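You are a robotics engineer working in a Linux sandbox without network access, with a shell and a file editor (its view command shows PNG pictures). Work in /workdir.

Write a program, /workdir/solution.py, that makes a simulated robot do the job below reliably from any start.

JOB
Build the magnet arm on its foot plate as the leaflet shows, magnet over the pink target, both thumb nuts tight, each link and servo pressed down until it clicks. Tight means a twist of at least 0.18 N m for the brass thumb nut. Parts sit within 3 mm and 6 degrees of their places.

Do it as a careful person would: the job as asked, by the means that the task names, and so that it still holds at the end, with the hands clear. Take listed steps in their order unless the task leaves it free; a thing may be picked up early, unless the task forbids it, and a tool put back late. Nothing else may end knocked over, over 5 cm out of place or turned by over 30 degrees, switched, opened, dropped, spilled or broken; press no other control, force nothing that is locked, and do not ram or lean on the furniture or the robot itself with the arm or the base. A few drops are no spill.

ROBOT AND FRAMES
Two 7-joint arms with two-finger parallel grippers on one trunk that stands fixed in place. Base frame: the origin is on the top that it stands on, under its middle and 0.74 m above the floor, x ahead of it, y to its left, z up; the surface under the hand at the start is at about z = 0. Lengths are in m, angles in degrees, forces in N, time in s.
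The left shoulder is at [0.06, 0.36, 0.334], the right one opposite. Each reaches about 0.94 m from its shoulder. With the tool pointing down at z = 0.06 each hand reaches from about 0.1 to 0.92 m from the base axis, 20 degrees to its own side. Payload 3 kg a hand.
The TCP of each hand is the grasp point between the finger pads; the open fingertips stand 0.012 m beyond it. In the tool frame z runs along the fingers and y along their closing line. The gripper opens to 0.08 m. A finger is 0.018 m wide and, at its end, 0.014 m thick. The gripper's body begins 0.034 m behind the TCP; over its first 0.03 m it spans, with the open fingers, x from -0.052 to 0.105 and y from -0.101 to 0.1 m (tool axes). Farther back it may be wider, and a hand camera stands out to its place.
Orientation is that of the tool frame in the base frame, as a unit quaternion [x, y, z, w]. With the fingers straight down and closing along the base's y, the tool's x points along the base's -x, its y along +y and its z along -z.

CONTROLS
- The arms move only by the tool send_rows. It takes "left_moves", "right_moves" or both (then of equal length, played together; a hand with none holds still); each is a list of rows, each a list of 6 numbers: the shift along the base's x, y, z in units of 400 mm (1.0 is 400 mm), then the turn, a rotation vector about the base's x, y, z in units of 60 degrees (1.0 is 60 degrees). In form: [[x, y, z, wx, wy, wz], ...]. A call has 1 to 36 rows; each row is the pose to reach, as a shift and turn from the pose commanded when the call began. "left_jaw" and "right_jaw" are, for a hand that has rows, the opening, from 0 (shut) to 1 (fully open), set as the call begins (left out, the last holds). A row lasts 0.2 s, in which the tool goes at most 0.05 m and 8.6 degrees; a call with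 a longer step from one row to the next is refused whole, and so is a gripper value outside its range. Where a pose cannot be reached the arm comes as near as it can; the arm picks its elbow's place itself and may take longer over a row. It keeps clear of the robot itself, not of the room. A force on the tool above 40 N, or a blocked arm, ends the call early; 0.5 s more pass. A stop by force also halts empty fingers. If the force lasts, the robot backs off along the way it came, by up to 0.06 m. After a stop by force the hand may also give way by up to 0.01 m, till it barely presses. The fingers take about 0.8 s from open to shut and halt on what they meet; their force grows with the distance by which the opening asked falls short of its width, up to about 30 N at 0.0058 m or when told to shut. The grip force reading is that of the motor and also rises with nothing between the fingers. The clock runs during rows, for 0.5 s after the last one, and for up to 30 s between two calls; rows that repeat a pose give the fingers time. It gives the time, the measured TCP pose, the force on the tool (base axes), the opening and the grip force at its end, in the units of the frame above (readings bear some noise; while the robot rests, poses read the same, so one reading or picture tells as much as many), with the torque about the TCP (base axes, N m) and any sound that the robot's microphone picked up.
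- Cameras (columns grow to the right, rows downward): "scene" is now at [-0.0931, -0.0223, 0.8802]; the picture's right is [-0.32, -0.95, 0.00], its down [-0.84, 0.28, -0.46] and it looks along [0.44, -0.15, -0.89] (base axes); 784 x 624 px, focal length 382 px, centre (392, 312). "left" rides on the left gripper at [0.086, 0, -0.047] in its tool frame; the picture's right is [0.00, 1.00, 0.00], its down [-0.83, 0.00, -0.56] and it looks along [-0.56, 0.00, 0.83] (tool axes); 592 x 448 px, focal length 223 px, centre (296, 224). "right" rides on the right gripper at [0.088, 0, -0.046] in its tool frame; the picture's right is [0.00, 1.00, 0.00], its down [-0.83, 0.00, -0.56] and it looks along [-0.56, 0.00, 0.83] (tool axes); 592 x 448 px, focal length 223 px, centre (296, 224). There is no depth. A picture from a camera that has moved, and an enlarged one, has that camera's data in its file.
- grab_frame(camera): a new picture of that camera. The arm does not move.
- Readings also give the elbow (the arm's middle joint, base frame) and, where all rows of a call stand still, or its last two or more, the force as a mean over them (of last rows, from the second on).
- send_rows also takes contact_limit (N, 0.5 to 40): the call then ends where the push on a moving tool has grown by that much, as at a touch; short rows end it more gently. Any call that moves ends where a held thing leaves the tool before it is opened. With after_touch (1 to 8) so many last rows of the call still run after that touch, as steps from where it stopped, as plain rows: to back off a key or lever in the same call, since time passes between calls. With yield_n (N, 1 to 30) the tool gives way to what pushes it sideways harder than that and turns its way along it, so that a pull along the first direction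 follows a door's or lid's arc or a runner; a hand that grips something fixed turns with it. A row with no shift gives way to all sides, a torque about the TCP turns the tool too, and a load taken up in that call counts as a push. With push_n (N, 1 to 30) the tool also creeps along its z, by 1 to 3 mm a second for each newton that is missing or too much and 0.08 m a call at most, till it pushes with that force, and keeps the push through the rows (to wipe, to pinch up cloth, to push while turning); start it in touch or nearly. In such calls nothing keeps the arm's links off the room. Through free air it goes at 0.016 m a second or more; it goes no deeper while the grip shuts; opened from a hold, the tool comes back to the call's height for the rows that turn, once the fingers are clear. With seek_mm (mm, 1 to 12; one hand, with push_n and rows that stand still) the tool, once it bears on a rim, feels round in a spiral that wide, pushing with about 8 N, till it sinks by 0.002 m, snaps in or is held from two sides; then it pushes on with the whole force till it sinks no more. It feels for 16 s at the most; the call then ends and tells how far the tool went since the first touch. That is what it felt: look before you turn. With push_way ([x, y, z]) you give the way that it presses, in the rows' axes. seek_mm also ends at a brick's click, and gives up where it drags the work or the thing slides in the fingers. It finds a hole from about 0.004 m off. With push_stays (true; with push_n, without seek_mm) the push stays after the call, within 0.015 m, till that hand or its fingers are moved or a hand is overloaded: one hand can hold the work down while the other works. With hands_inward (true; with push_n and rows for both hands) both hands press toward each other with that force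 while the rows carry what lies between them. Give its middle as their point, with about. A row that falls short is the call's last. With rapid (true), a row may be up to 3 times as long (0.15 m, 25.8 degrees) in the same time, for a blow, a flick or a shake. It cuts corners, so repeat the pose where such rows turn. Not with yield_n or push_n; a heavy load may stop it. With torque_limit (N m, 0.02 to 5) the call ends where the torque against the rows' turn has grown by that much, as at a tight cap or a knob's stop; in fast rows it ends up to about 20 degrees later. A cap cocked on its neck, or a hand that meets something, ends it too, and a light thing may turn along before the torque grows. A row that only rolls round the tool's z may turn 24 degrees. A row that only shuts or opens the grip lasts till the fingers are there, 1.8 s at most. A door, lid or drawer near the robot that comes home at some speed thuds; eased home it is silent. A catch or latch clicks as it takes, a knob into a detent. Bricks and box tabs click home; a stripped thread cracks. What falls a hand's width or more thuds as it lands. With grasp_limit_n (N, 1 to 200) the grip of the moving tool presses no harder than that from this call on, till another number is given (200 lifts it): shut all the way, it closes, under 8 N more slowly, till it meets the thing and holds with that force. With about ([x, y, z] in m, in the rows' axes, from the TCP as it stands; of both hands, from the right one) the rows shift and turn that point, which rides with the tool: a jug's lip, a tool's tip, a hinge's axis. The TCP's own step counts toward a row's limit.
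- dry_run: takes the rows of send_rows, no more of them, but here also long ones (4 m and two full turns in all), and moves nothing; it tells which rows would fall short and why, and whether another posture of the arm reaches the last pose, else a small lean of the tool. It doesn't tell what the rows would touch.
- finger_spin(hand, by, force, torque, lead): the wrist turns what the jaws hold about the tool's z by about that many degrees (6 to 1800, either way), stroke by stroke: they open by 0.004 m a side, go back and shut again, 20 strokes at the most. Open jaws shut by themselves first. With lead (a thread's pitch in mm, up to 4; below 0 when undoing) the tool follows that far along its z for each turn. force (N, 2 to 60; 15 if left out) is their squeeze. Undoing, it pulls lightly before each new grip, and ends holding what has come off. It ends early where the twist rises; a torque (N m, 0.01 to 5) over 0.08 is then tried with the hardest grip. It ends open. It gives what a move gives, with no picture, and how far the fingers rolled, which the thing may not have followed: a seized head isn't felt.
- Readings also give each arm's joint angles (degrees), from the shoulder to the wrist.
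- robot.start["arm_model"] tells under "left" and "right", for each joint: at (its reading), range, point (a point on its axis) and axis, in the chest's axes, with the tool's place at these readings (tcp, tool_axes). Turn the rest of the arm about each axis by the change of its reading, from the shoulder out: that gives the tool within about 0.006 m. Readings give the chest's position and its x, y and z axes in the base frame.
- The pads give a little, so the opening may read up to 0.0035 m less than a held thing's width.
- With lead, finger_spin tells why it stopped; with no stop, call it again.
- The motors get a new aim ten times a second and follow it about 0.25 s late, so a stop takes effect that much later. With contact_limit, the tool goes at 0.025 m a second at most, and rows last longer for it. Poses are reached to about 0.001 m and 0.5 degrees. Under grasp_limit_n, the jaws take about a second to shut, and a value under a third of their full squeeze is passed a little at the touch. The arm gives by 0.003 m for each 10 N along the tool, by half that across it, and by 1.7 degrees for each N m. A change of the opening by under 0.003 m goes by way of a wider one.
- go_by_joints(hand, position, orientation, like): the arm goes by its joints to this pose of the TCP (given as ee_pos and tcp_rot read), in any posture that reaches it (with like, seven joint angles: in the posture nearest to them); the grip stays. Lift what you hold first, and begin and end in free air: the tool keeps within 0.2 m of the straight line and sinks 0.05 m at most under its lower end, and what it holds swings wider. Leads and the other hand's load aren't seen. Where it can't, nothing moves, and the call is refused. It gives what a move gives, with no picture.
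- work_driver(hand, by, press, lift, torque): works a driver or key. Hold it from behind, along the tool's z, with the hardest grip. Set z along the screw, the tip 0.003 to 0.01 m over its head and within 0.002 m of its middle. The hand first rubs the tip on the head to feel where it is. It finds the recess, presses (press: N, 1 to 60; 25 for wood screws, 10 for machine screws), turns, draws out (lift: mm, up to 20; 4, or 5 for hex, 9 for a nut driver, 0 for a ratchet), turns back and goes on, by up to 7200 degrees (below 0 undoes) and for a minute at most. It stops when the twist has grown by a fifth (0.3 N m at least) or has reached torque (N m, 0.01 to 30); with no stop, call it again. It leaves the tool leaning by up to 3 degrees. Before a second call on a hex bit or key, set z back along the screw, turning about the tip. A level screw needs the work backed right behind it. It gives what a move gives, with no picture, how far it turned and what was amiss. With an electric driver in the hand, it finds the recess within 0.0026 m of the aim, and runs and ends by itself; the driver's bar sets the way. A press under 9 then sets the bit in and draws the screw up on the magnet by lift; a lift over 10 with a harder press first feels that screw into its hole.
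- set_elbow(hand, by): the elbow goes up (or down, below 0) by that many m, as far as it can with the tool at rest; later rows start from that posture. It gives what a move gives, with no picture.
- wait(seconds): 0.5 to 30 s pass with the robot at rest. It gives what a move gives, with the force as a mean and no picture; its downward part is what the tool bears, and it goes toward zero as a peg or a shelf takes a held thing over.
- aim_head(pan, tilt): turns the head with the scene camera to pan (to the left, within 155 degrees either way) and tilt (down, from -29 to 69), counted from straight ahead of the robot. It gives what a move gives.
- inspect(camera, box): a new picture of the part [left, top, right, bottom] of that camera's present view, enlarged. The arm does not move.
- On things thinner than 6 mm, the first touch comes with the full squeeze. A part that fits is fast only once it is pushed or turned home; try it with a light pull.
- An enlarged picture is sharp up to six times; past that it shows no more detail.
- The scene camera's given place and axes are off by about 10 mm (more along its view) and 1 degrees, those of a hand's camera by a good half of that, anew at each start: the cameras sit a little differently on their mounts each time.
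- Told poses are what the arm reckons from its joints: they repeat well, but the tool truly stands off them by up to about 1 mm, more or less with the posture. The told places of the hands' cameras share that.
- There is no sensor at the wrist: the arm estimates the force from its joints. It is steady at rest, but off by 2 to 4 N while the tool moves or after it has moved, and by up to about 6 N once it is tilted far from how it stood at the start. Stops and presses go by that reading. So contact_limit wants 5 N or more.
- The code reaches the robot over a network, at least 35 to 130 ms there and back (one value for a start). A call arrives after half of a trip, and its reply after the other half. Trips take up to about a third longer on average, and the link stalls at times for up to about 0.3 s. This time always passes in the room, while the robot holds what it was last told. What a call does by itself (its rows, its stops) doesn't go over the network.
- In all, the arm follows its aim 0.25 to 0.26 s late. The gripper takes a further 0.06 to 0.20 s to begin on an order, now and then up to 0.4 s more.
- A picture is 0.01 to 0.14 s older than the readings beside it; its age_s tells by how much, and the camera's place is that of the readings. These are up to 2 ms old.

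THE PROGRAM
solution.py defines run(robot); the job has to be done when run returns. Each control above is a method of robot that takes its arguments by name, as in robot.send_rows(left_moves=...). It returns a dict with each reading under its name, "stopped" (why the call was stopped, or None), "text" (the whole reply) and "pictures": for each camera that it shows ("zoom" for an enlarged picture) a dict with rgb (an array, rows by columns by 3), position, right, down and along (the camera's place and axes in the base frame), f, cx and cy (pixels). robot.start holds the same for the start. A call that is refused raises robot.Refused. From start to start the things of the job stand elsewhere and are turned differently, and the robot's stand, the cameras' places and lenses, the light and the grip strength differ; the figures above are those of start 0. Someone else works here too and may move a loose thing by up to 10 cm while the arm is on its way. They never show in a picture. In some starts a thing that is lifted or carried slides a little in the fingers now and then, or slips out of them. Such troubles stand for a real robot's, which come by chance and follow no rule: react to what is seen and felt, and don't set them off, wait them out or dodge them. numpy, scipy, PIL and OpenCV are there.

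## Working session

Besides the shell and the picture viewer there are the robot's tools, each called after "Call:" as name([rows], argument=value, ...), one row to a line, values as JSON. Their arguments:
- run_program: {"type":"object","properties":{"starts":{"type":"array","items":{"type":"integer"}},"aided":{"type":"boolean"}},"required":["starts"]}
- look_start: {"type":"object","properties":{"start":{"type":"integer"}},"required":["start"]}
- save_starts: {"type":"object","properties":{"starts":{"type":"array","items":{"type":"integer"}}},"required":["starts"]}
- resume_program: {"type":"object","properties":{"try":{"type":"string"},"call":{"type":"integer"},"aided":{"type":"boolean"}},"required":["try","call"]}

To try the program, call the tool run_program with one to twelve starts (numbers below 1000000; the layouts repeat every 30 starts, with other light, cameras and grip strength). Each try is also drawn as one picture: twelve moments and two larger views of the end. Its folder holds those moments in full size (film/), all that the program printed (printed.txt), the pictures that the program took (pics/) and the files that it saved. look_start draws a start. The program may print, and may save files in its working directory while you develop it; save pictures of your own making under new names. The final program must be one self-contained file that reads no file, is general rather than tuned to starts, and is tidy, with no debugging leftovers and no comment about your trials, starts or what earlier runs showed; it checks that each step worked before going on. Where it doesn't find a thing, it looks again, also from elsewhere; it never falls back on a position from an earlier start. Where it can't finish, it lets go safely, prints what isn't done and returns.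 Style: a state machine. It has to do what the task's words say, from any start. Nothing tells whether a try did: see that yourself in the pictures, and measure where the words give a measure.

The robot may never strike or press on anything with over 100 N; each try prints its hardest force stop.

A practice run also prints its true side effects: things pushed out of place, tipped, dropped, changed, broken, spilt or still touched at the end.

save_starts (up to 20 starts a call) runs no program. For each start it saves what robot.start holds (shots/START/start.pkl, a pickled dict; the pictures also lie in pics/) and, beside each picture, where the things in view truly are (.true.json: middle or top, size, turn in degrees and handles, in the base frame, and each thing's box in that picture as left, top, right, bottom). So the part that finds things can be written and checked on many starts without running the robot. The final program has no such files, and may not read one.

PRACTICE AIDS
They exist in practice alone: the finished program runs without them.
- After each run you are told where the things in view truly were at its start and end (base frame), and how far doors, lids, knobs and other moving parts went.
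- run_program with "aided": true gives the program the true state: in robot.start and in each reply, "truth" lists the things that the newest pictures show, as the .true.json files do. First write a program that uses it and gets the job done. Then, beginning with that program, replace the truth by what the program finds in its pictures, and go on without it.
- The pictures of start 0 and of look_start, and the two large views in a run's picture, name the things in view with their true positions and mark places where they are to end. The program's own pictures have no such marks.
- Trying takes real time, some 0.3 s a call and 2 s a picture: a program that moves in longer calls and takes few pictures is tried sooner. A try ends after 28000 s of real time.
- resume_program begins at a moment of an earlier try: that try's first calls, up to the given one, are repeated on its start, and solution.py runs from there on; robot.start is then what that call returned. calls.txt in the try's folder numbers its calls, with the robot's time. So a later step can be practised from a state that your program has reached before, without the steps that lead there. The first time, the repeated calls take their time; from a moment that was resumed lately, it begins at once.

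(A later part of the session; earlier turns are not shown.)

```bash
cd /workdir && ls && wc -l src/* dev/*.py && cat src/a_geometry.py src/b_kinematics.py src/c_shapes.py
```

```text
dev
pics
runs
shots
solution.py
src
start0
    76 src/a_geometry.py
    85 src/b_kinematics.py
   171 src/c_shapes.py
   136 src/d_parts.py
   142 src/e_fitting.py
   111 src/f_rig.py
   155 src/g_planner.py
    73 dev/ba.py
   607 dev/core.py
    25 dev/e1.py
    28 dev/e2.py
    19 dev/e3.py
    92 dev/e4.py
    12 dev/e4a.py
   161 dev/kin.py
    34 dev/models.py
    12 dev/mont.py
    16 dev/t1.py
    14 dev/t2.py
    15 dev/t3.py
    15 dev/t4.py
    16 dev/t5.py
    12 dev/vis.py
    61 dev/xlib.py
    25 dev/xlib2.py
  2113 total
import math
from dataclasses import dataclass, field, replace

import cv2
import numpy as np
from scipy.optimize import least_squares
from scipy.spatial.transform import Rotation

MM = 0.001
UP = np.array([0.0, 0.0, 1.0])
HANDS = ("left", "right")


# ---------------------------------------------------------------- rigid motions

def frame(position=(0, 0, 0), rotation=None):
    """A pose as a 4 x 4 matrix."""
    pose = np.eye(4)
    pose[:3, 3] = position
    if rotation is not None:
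        pose[:3, :3] = rotation
    return pose


def turn(axis, degrees):
    """A pose that turns about the axis 'x', 'y' or 'z'."""
    return frame(rotation=Rotation.from_euler(axis, degrees, degrees=True).as_matrix())


def twist(six):
    """The pose for a shift and a rotation vector."""
    return frame(six[:3], Rotation.from_rotvec(six[3:]).as_matrix())


def untwist(pose):
    return np.r_[pose[:3, 3], Rotation.from_matrix(pose[:3, :3]).as_rotvec()]


def inverse(pose):
    return frame(-pose[:3, :3].T @ pose[:3, 3], pose[:3, :3].T)


def carry(pose, points):
    """Points given in the frame `pose`, in the frame around it."""
    return np.asarray(points, float) @ pose[:3, :3].T + pose[:3, 3]


def raised(pose, height):
    return frame(height * UP) @ pose


def heading(pose):
    """Direction of a pose's x axis on the table, in degrees."""
    return math.degrees(math.atan2(pose[1, 0], pose[0, 0]))


def gap(a, b):
    """Distance (m) and angle (degrees) between two poses."""
    six = untwist(inverse(a) @ b)
    return np.linalg.norm(six[:3]), math.degrees(np.linalg.norm(six[3:]))


def unit(vectors):
    vectors = np.asarray(vectors, float)
    return vectors / np.maximum(np.linalg.norm(vectors, axis=-1, keepdims=True), 1e-12)


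def dot(a, b):
    return np.sum(a * b, axis=-1)


def tool_down(position, yaw):
    """A tool pose with the fingers straight down and the camera's side toward `yaw`."""
    return frame(position) @ turn("z", yaw) @ turn("x", 180)


# ---------------------------------------------------------------- kinematics

def spin(axis, angles):
    """Rotation matrices about one axis, for an array of angles (radians)."""
    k = np.cross(np.eye(3), axis)
    angles = np.asarray(angles)[..., None, None]
    return np.eye(3) + np.sin(angles) * k + (1 - np.cos(angles)) * (k @ k)


def rotate(matrices, vectors):
    return (matrices @ vectors[..., None])[..., 0]


def angle_about(axis, a, b):
    """The turn about `axis` that takes direction a to direction b."""
    return np.arctan2(dot(np.cross(a, b), axis), dot(a, b) - dot(a, axis) * dot(b, axis))


def two_angles(first, second, a, b, branch):
    """Turns about two square axes with spin(first) spin(second) a = b; nan where none exist."""
    along_first, along_second = dot(b, first), dot(a, second)
    with np.errstate(invalid="ignore"):
        across = branch * np.sqrt(dot(a, a) - along_first ** 2 - along_second ** 2)
    between = (along_first[..., None] * first + along_second[..., None] * second
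               + across[..., None] * np.cross(first, second))
    return angle_about(first, between, b), angle_about(second, a, between)


class Kinematics:
    """One arm's joints, from the model that the robot reports. Angles are in degrees."""

    def __init__(self, model, chest):
        self.zero = np.array(model["at"])
        self.low, self.high = np.array(model["range"]).T
        self.point = carry(chest, model["point"])
        self.axis = unit(np.array(model["axis"]) @ chest[:3, :3].T)
        self.tool = chest @ frame(model["tcp"], np.array(model["tool_axes"]).T)
        self.shoulder = self.point[0]

    def forward(self, joints):
        """For postures (n x 7): the joints' places (n x 7 x 3) and the tool poses (n x 4 x 4)."""
        angles = np.radians(np.atleast_2d(joints) - self.zero)
        moved = np.tile(np.eye(4), (len(angles), 1, 1))
        places = []
        for k in range(7):
            places.append(moved[:, :3, :3] @ self.point[k] + moved[:, :3, 3])
            step = np.tile(np.eye(4), (len(angles), 1, 1))
            step[:, :3, :3] = spin(self.axis[k], angles[:, k])
            step[:, :3, 3] = self.point[k] - step[:, :3, :3] @ self.point[k]
            moved = moved @ step
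        return np.stack(places, 1), moved @ self.tool

    def postures(self, pose):
        """Postures within the joints' ranges that reach a pose, sampled along the last joint."""
        axis, shoulder, elbow, wrist = self.axis, self.shoulder, self.point[3], self.point[4]
        whole = pose @ inverse(self.tool)
        a7 = np.radians(np.arange(self.low[6] + 1, self.high[6], 2.0) - self.zero[6])
        back7 = spin(axis[6], -a7)
        reach = carry(whole, rotate(back7, wrist - self.point[6]) + self.point[6]) - shoulder
        upper, fore = shoulder - elbow, wrist - elbow
        cosine = (dot(upper, upper) + dot(fore, fore) - dot(reach, reach)) / (
            2 * np.linalg.norm(upper) * np.linalg.norm(fore))
        straight = angle_about(axis[3], fore, upper)
        with np.errstate(invalid="ignore"):
            a4 = straight - np.sign(straight) * np.arccos(cosine)
        turn4 = spin(axis[3], a4)
        before = rotate(turn4.transpose(0, 2, 1), upper) + elbow - wrist
        unturned = whole[:3, :3] @ back7
        after = rotate(unturned.transpose(0, 2, 1), -reach)
        found = []
        for wrist_branch in (1, -1):
            a5, a6 = two_angles(axis[4], axis[5], after, before, wrist_branch)
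            ball = unturned @ (turn4 @ spin(axis[4], a5) @ spin(axis[5], a6)).transpose(0, 2, 1)
            for shoulder_branch in (1, -1):
                third = np.broadcast_to(axis[2], reach.shape)
                a1, a2 = two_angles(axis[0], axis[1], third, ball @ axis[2], shoulder_branch)
                rest = (spin(axis[0], a1) @ spin(axis[1], a2)).transpose(0, 2, 1) @ ball
                a3 = angle_about(axis[2], axis[1], rest @ axis[1])
                found.append(np.stack([a1, a2, a3, a4, a5, a6, a7], 1))
        joints = np.degrees(np.concatenate(found)) + self.zero
        joints = joints[np.isfinite(joints).all(1)]
        joints = (joints - self.low) % 360 + self.low
        return joints[(joints < self.high).all(1)]


# ---------------------------------------------------------------- shapes

def ring(radius, x=0.0, y=0.0, sides=28, phase=0.0):
    angles = np.radians(phase) + np.arange(sides) * 2 * np.pi / sides
    return np.c_[x + radius * np.cos(angles), y + radius * np.sin(angles)]


def arc(radius, x, y, first, last, steps=5):
    angles = np.radians(np.linspace(first, last, steps + 1))
    return np.c_[x + radius * np.cos(angles), y + radius * np.sin(angles)]


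def span(x0, x1, y0, y1, corners=(0, 0, 0, 0)):
    """A rectangle; `corners` are radii, counter-clockwise from (x1, y1)."""
    pieces = []
    for k, (x, y, sx, sy) in enumerate(((x1, y1, 1, 1), (x0, y1, -1, 1), (x0, y0, -1, -1), (x1, y0, 1, -1))):
        r = corners[k]
        pieces.append(arc(r, x - sx * r, y - sy * r, 90 * k, 90 * k + 90) if r else [[x, y]])
    return np.concatenate(pieces).astype(float)


def oblong(length, width, x=0.0, radius=0):
    return span(x - length / 2, x + length / 2, -width / 2, width / 2, (radius,) * 4)


class Prism:
    """An outline with holes (mm), drawn out along one axis. `soft` is its edges' radius."""

    ORDER = {"z": [0, 1, 2], "y": [0, 2, 1], "x": [1, 2, 0]}

    def __init__(self, paint, outline, low, high, axis="z", holes=(), soft=0.0):
        self.paint, self.soft = paint, soft * MM
        self.low, self.high = sorted((low * MM, high * MM))
        self.axes = np.eye(3)[self.ORDER[axis]]
        self.loops = [np.asarray(outline) * MM] + [np.asarray(hole)[::-1] * MM for hole in holes]
        self.a = np.concatenate(self.loops)
        self.b = np.concatenate([np.roll(loop, -1, 0) for loop in self.loops])
        self.before = np.concatenate([np.roll(loop, 1, 0) for loop in self.loops])

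    def lift(self, flat, height):
        return np.c_[flat, np.full(len(flat), height)] @ self.axes

    def corners(self):
        return np.r_[self.lift(self.loops[0], self.low), self.lift(self.loops[0], self.high)]

    def covers(self, flat):
        x, y = flat[:, :1], flat[:, 1:2]
        (ax, ay), (bx, by) = self.a.T, self.b.T
        straddles = (ay > y) != (by > y)
        left = x < ax + (y - ay) * (bx - ax) / np.where(by == ay, 1.0, by - ay)
        return (straddles & left).sum(1) % 2 == 1

    def contains(self, points):
        local = points @ self.axes.T
        return (local[:, 2] > self.low) & (local[:, 2] < self.high) & self.covers(local)

    def hides(self, points, eye):
        """Which points are hidden from the eye by this prism."""
        start = points @ self.axes.T
        ray = self.axes @ eye - start
        with np.errstate(divide="ignore", invalid="ignore"):
            near = (np.r_[self.a.min(0), self.low] - start) / ray
            far = (np.r_[self.a.max(0), self.high] - start) / ray
            enter, leave = np.minimum(near, far).max(1), np.maximum(near, far).min(1)
            hidden = (enter <= leave) & (leave > 0) & (enter < 1)
            start, ray, side = start[hidden], ray[hidden], self.b - self.a
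            dx, dy = self.a[:, 0] - start[:, :1], self.a[:, 1] - start[:, 1:2]
            cross = ray[:, :1] * side[:, 1] - ray[:, 1:2] * side[:, 0]
            t = (dx * side[:, 1] - dy * side[:, 0]) / cross
            s = (dx * ray[:, 1:2] - dy * ray[:, :1]) / cross
            z = start[:, 2:] + t * ray[:, 2:]
            hit = ((t > 0) & (s >= 0) & (s <= 1) & (z > self.low) & (z < self.high)).any(1)
            for level in (self.low, self.high):
                t = (level - start[:, 2]) / ray[:, 2]
                hit |= (t > 0) & self.covers(start + t[:, None] * ray)
        hidden[hidden] = hit
        return hidden

    def edges(self):
        """Rows of: the two ends, the two faces' normals, edge radius, and whether the faces meet smoothly."""
        def outward(a, b):
            return self.lift(unit(b - a)[:, ::-1] * (1, -1), 0.0)

        side, previous = outward(self.a, self.b), outward(self.before, self.a)
        axis, none = np.tile(self.axes[2], (len(side), 1)), np.zeros(len(side))
        smooth = dot(side, previous) > 0.88
        convex = dot(previous, self.lift(self.b - self.a, 0.0)) < 0
        rims = [np.c_[self.lift(self.a, level), self.lift(self.b, level), side, sign * axis, none + self.soft, none]
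                for level, sign in ((self.low, -1), (self.high, 1))]
        uprights = np.c_[self.lift(self.a, self.low), self.lift(self.a, self.high), side, previous,
                         self.soft * (convex & ~smooth), smooth]
        return np.concatenate(rims + [uprights])

    def faces(self):
        """The side faces (n x 4 x 3) and the two ends, each a list of loops."""
        sides = np.stack([self.lift(self.a, self.low), self.lift(self.b, self.low),
                          self.lift(self.b, self.high), self.lift(self.a, self.high)], 1)
        return sides, [[self.lift(loop, level) for loop in self.loops] for level in (self.low, self.high)]


class Shape:
    """A union of prisms, with points along the edges that a camera can see."""

    STEP = 0.7 * MM

    def __init__(self, *prisms):
        self.prisms = prisms
        self.corners = np.concatenate([prism.corners() for prism in prisms])
        self.low, self.high = self.corners.min(0), self.corners.max(0)
        self.middle = (self.low + self.high) / 2
        self.radius = np.linalg.norm(self.corners - self.middle, axis=1).max()
        table = np.concatenate([prism.edges() for prism in prisms])
        counts = np.maximum(1, np.round(np.linalg.norm(table[:, 3:6] - table[:, :3], axis=1) / self.STEP)).astype(int)
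        self.edge = np.repeat(np.arange(len(table)), counts)
        self.share = np.concatenate([(np.arange(n) + 0.5) / n for n in counts])
        self.table = table
        self.keep(self.creases())
        cells = np.stack(np.meshgrid(*[np.arange(a + MM, b, 5 * MM) for a, b in zip(self.low, self.high)]), -1)
        cells = cells.reshape(-1, 3)
        self.cloud = np.r_[cells[self.paints_at(cells) != ""], self.points[::6]]

    def keep(self, chosen):
        self.edge, self.share = self.edge[chosen], self.share[chosen]
        rows = self.table[self.edge]
        self.points = rows[:, :3] + self.share[:, None] * (rows[:, 3:6] - rows[:, :3])
        self.tangents = unit(rows[:, 3:6] - rows[:, :3])
        self.first, self.second = rows[:, 6:9], rows[:, 9:12]
        self.soft, self.smooth = rows[:, 12], rows[:, 13] > 0

    def paints_at(self, points):
        paints = np.full(len(points), "", object)
        for prism in self.prisms:
            paints[prism.contains(points)] = prism.paint
        return paints

    def creases(self):
        """Which edge points are neither buried nor on a flat seam between prisms of one paint."""
        self.keep(slice(None))
        across = np.where(self.smooth[:, None], np.cross(self.first, self.tangents), self.second)
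        around = np.stack([self.paints_at(self.points + 0.04 * MM * (i * self.first + j * across))
                           for i in (1, -1) for j in (1, -1)], 1)
        solid = (around != "").sum(1)
        kinds = np.array([len(set(row) - {""}) for row in around])
        self.inset = solid > 1
        wanted = (solid < 4) & (self.smooth | (solid != 2) | (kinds > 1))
        self.table[self.edge[wanted & self.inset & ~self.smooth], 12] = 0.0
        return wanted

    def hides(self, points, eye):
        hidden = np.zeros(len(points), bool)
        for prism in self.prisms:
            hidden[~hidden] = prism.hides(points[~hidden], eye)
        return hidden

    def seen_from(self, eye, every=1):
        """The edge points visible from an eye (own frame): their numbers and places."""
        chosen = np.arange(0, len(self.points), every)
        sight = unit(eye - self.points[chosen])
        one, two = dot(sight, self.first[chosen]), dot(sight, self.second[chosen])
        outline = one * two < 0
        wanted = outline | (~self.smooth[chosen] & (np.minimum(one, two) > 0))
        chosen, sight, outline = chosen[wanted], sight[wanted], outline[wanted]
        bisector = self.first[chosen] + self.second[chosen]
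        clear = ~self.hides(self.points[chosen] + 0.25 * MM * sight + 0.01 * MM * bisector, eye)
        sideways = unit(np.cross(sight, self.tangents[chosen]))
        sideways *= np.sign(dot(sideways, bisector))[:, None]
        bulge = np.where(outline[:, None], sideways, unit(bisector))
        points = self.points[chosen] + self.soft[chosen, None] * (bulge - bisector)
        return chosen[clear], points[clear]
```

```bash
cd /workdir && cat src/d_parts.py src/e_fitting.py
```

```text
# ---------------------------------------------------------------- the kit (sizes in mm)

def notched(x0, x1, top, axle_x, axle_z, corners):
    """A side plate with a slot, open below, for a servo's axle."""
    outline = span(x0, x1, 0, top, (0, 0) + corners)
    slot = np.r_[[[axle_x - 7.4, 0]], arc(7.4, axle_x, axle_z, 180, 0, 10), [[axle_x + 7.4, 0]]]
    return np.r_[outline[:8], slot, outline[8:]]


def joint_servo(length, width, height, axle_z, axle_y, label):
    return Shape(
        Prism("black", oblong(length, width), 0, height, soft=0.9),
        Prism("steel", ring(7, 0, axle_z), -axle_y, axle_y, "y", soft=0.4),
        Prism("black", ring(2.1, 0, axle_z, 16), -axle_y - 0.1, axle_y + 0.1, "y"),
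        Prism("white", span(*label), -length / 2 - 0.1, length / 2 + 0.1, "x"))


PLATE = Shape(
    Prism("wood", span(-72, 172.2, -49.9, 49.9), 0, 12, soft=0.4),
    Prism("pink", ring(24.1, 137.3, sides=48), 12, 12.1, holes=[ring(15.2, 137.3, sides=48)]),
    Prism("pink", ring(6, 137.3), 12, 12.1),
    *[Prism("yellow", ring(6.2, x, sides=6, phase=30), 12, 45.4) for x in (-43, 43)],
    *[Prism("steel", ring(2.5, x, sides=16), 45.4, 57.7, soft=1) for x in (-43, 43)],
    *[Prism("steel", ring(4.3, x, y, 16), 12, 12.7, soft=0.3) for x in (-62.3, 162.4) for y in (-40.1, 40.1)])

WOOD_BLOCK = Shape(Prism("wood", oblong(50, 50), 0, 50, holes=[ring(3.4, sides=16)]))


@dataclass
class Grip:
    """The tool's pose in a part's frame, the width between the pads, and how much less it is liked."""
    pose: np.ndarray
    width: float
    cost: float = 0.0


def grips(x, z, width, yaws, cost=0.0):
    return [Grip(tool_down((x * MM, 0, z * MM), yaw), width * MM, cost) for yaw in yaws]


ALONG, ACROSS, ANY_WAY = (0, 180), (90, 270), range(0, 360, 30)


@dataclass(eq=False)
class Kind:
    """A kind of part. Its frame stands on its foot; `folds` is how often it repeats in a turn (0: round)."""
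    name: str
    folds: int
    shape: Shape
    grips: list


BASE_SERVO = Kind("base servo", 2, Shape(
    Prism("black", oblong(46, 32), 0, 38, soft=0.9),
    Prism("black", oblong(104.2, 22, radius=5.2), 32.5, 36, holes=[ring(2.8, x, sides=20) for x in (-43, 43)]),
    Prism("steel", ring(11.1), 38, 40.1),
    Prism("steel", oblong(14, 8), 40.1, 47, soft=0.8),
), grips(0, 27, 32, ALONG))

NUT = Kind("brass thumb nut", 0, Shape(
    Prism("yellow", ring(12.8), 0, 15.6, holes=[ring(2.75, sides=20)]),
), grips(0, 17.5, 26, ANY_WAY))

TURNTABLE = Kind("grey turntable", 2, Shape(
    Prism("grey", ring(27.5, sides=40), 0, 9, holes=[oblong(14.7, 8.7)]),
    Prism("grey", oblong(42.3, 34.2), 9, 21, holes=[oblong(37.3, 29.3)]),
), grips(0, 22.5, 34.8, ALONG) + grips(0, 14, 55, (-30, 30, 150, 210), cost=3))

SHOULDER_SERVO = Kind("shoulder servo", 2, joint_servo(36, 28, 52, 38, 18.4, (-11.2, 11.2, 20.6, 32)),
                      grips(0, 40, 36, ACROSS) + grips(0, 40, 36.8, ALONG, cost=3))

RED_LINK = Kind("red link", 2, Shape(
    *[Prism("red", notched(-18, 18, 97, 0, 12, (4.2, 4.2)), 14.4 * s, 17.4 * s, "y") for s in (-1, 1)],
    *[Prism("red", oblong(36, 34.8), low, high) for low, high in ((26.3, 30.5), (60.3, 64.3), (94.1, 97))],
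    Prism("red", oblong(36, 34.8), 97, 109, holes=[oblong(30.9, 22.9)], soft=0.6),
), grips(0, 100, 34.8, ALONG) + grips(0, 103, 36, ACROSS, cost=1))

ELBOW_SERVO = Kind("elbow servo", 2, joint_servo(30, 22, 42, 31, 15.5, (-8.1, 8.1, 15.7, 27.1)),
                   grips(0, 31, 30, ACROSS) + grips(0, 31, 31, ALONG, cost=3))

YELLOW_LINK = Kind("yellow link", 1, Shape(
    *[Prism("yellow", notched(-71, 71, 24, -41, 10, (4.8, 0)), 11.4 * s, 14.45 * s, "y") for s in (-1, 1)],
    Prism("yellow", oblong(142, 28.9), 21, 24),
    Prism("yellow", oblong(17.8, 11.8, 57), 24, 35.8, soft=0.7),
), grips(-22, 16, 28.8, [180]) + grips(-22, 16, 28.8, [0], cost=3))

BRACKET = Kind("blue magnet bracket", 1, Shape(
    Prism("blue", span(-34.5, 34.5, -15, 15, (7.9, 0, 0, 7.9)), 0, 12,
          holes=[oblong(18.9, 12.9, -19.5), ring(9.5, 19.5)]),
), grips(-17, 14, 30, ALONG))

COIL = Kind("red magnet coil", 0, Shape(
    Prism("white", ring(8.6), 0, 2.7, soft=0.4),
    Prism("red", ring(8.85), 2.7, 42.2),
    Prism("white", ring(13.65), 42.2, 52.6, holes=[ring(3.2, sides=20)], soft=0.4),
), grips(0, 56, 27, ANY_WAY))

CORE = Kind("steel magnet core", 6, Shape(
    Prism("steel", ring(3, sides=20), 0, 75),
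    Prism("steel", ring(7.55, sides=6, phase=30), 75, 85.8, soft=0.4),
), grips(0, 89, 13, range(30, 390, 60)))

KINDS = (BASE_SERVO, NUT, TURNTABLE, SHOULDER_SERVO, RED_LINK, ELBOW_SERVO, YELLOW_LINK, BRACKET, COIL, CORE)


@dataclass(eq=False)
class Step:
    """A step of the leaflet. The part seats at (x, z) of the part of step `on` after sliding `depth` down."""
    kind: Kind
    on: int
    x: float
    z: float
    depth: float
    finish: str = "set"

    @property
    def seat(self):
        return frame((self.x * MM, 0, self.z * MM))


ON_PLATE = -1
LEAFLET = (
    Step(BASE_SERVO, ON_PLATE, 0, 12.7, 12.5),
    Step(NUT, 0, -43, 36, 9, "tighten"),
    Step(NUT, 0, 43, 36, 9, "tighten"),
    Step(TURNTABLE, 0, 0, 40, 7),
    Step(SHOULDER_SERVO, 3, 0, 9, 12, "click"),
    Step(RED_LINK, 4, 0, 26, 26, "click"),
    Step(ELBOW_SERVO, 5, 0, 97, 12, "click"),
    Step(YELLOW_LINK, 6, 41, 21, 21, "click"),
    Step(BRACKET, 7, 76.5, 24, 12),
    Step(COIL, 8, 19.5, -30.2, 42.2),
    Step(CORE, 9, 0, -22.4, 75),
)


# ---------------------------------------------------------------- pictures and pose fitting

class View:
    """A picture with its camera's pose (x right, y down, z along the view)."""

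    def __init__(self, picture, correction=np.eye(4)):
        axes = np.array([picture[name] for name in ("right", "down", "along")]).T
        self.told = frame(picture["position"], Rotation.from_matrix(axes).as_matrix())
        self.pose = self.told @ correction
        self.rgb = picture["rgb"]
        self.f, self.centre = picture["f"], np.array([picture["cx"], picture["cy"]]) - 0.5
        self.size = np.array(self.rgb.shape[1::-1])
        self.smooth = cv2.GaussianBlur(self.rgb.astype(np.float32), (0, 0), 1.0)
        self.brightness = float(np.median(self.smooth[::4, ::4]))

    @property
    def eye(self):
        return self.pose[:3, 3]

    def pixels(self, points):
        local = (np.asarray(points) - self.eye) @ self.pose[:3, :3]
        return self.centre + self.f * local[..., :2] / np.maximum(local[..., 2:], 1e-3)

    def shows(self, pixels, margin=0):
        return ((pixels >= margin) & (pixels < self.size - 1 - margin)).all(-1)

    def scale(self, point):
        """Pixels for each metre at a point."""
        return self.f / max((point - self.eye) @ self.pose[:3, 2], 1e-3)

    def box_around(self, points, margin):
        """The part of this picture, in its own proportions, that shows the points."""
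        pixels = np.clip(self.pixels(points), 0, self.size)
        low, high = pixels.min(0), pixels.max(0)
        extent = high - low + 2 * margin * self.scale(np.mean(points, 0))
        half = self.size * np.clip((extent / self.size).max(), 1 / 6, 1) / 2
        middle = np.clip((low + high) / 2, half, self.size - half)
        return np.r_[middle - half, middle + half]

    def on_level(self, pixels, height):
        """Where the pixels' rays meet a level plane."""
        flat = (np.asarray(pixels, float) - self.centre) / self.f
        rays = np.concatenate([flat, np.ones_like(flat[..., :1])], -1) @ self.pose[:3, :3].T
        return self.eye + rays * (height - self.eye[2]) / np.minimum(rays[..., 2:], -1e-3)


def sample(image, pixels):
    pixels = pixels.astype(np.float32)
    return cv2.remap(image, pixels[..., 0], pixels[..., 1], cv2.INTER_LINEAR, borderMode=cv2.BORDER_REPLICATE)


@dataclass
class Fit:
    pose: np.ndarray
    score: float = 0.0
    weight: np.ndarray = field(default_factory=lambda: np.zeros((6, 6)))
    count: int = 0


class EdgeMatch:
    """A shape's visible edge points in a view, with the picture's edges found across each."""

    def __init__(self, view, shape, pose, reach, blockers=(), most=900):
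        every = max(1, int(len(shape.points) / (3 * most)), int(2.5 / (view.scale(pose[:3, 3]) * shape.STEP)))
        chosen, points = shape.seen_from(carry(inverse(pose), view.eye), every)
        world = carry(pose, points)
        wanted = view.shows(view.pixels(world), 3)
        for other, place in blockers:
            back = inverse(place)
            nearer = world[wanted] + 0.3 * MM * unit(view.eye - world[wanted])
            wanted[wanted] = ~other.hides(carry(back, nearer), carry(back, view.eye))
        self.view, self.chosen, self.points = view, chosen[wanted], points[wanted]
        self.origin = view.pixels(world[wanted])
        step = view.pixels(carry(pose, self.points + 0.1 * MM * shape.tangents[self.chosen])) - self.origin
        self.across = unit(step)[:, ::-1] * (1, -1)
        if len(self.points):
            self.find_edges(int(reach) + 2, unit(step))

    def find_edges(self, reach, along):
        offsets = np.arange(-reach - 1, reach + 2)
        lines = self.origin[:, None] + offsets[:, None] * self.across[:, None]
        taps = [sample(self.view.smooth, lines + shift * along[:, None]) for shift in (-2, 0, 2)]
        profile = sum(taps) / 3
        slope = np.linalg.norm(profile[:, 2:] - profile[:, :-2], axis=2) / 2
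        drift = np.linalg.norm(taps[2] - taps[0], axis=2)[:, 2:-2] / 4
        left, mid, right = slope[:, :-2], slope[:, 1:-1], slope[:, 2:]
        peak = (mid > left) & (mid >= right)
        self.offsets = offsets[2:-2] + 0.5 * (left - right) / np.minimum(left - 2 * mid + right, -1e-9) * peak
        faint = 0.02 * (profile[:, 2:-2].mean(2) + 0.25 * self.view.brightness + 5)
        self.strength = peak * mid ** 2 / (mid ** 2 + faint ** 2 + (3 * drift) ** 2)

    def shifts(self, pose):
        return dot(self.view.pixels(carry(pose, self.points)) - self.origin, self.across)

    def pull(self, pose, width):
        """For each point: how far the picture's edge lies from it (pixels), and how much that counts."""
        apart = self.offsets - self.shifts(pose)[:, None]
        votes = self.strength * np.exp(-0.5 * (apart / width) ** 2)
        total = votes.sum(1)
        return (votes * apart).sum(1) / (total + 1e-9), total / (total + 0.35)

    def slopes(self, pose):
        """Change of each point's shift with a small motion of the shape in its own frame."""
        to_camera = inverse(self.view.pose) @ pose
        local = carry(to_camera, self.points)
        gradient = np.c_[self.across, -dot(self.across, local[:, :2]) / local[:, 2]] * self.view.f / local[:, 2:]
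        gradient = gradient @ to_camera[:3, :3]
        return np.c_[gradient, np.cross(self.points, gradient)]

    def score(self, pose, width):
        apart = self.offsets - self.shifts(pose)[:, None]
        return float((self.strength * np.exp(-0.5 * (apart / width) ** 2)).max(1).mean())


def stiffness(pose, shift, tilt, axes=np.eye(3)):
    """A prior on a pose: spreads of its shift (mm) and turn (degrees) along `axes`, in its own frame."""
    own = pose[:3, :3].T @ axes
    prior = np.zeros((6, 6))
    prior[:3, :3] = own @ np.diag((np.array(shift) * MM) ** -2.0) @ own.T
    prior[3:, 3:] = own @ np.diag(np.radians(tilt) ** -2.0) @ own.T
    return prior


def fit_pose(view, shape, guess, reach, prior, blockers=(), most=900):
    """Moves a shape until its edges lie on the picture's, searching `reach` metres around the guess."""
    pose, scale = guess, view.scale(carry(guess, shape.middle))
    width = max(reach * scale / 1.5, 1.5)
    widths = list(np.geomspace(width, 1.2, 2 + int(math.log(width / 1.2) / math.log(1.8))))
    for width in widths:
        match = EdgeMatch(view, shape, pose, 3 * width, blockers, most if width < 3 else most // 2)
        if len(match.points) < 15:
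            return Fit(guess)
        for _ in range(6):
            error, trust = match.pull(pose, width)
            slopes = match.slopes(pose)
            weight = trust * min(1.0, 60 / len(trust)) / (0.5 * width) ** 2
            normal = slopes.T @ (weight[:, None] * slopes)
            step = np.linalg.solve(normal + prior, slopes.T @ (weight * error) - prior @ untwist(inverse(guess) @ pose))
            pose = pose @ twist(step)
    return Fit(pose, match.score(pose, max(1.0, 0.2 * MM * scale)), normal, len(trust))
```

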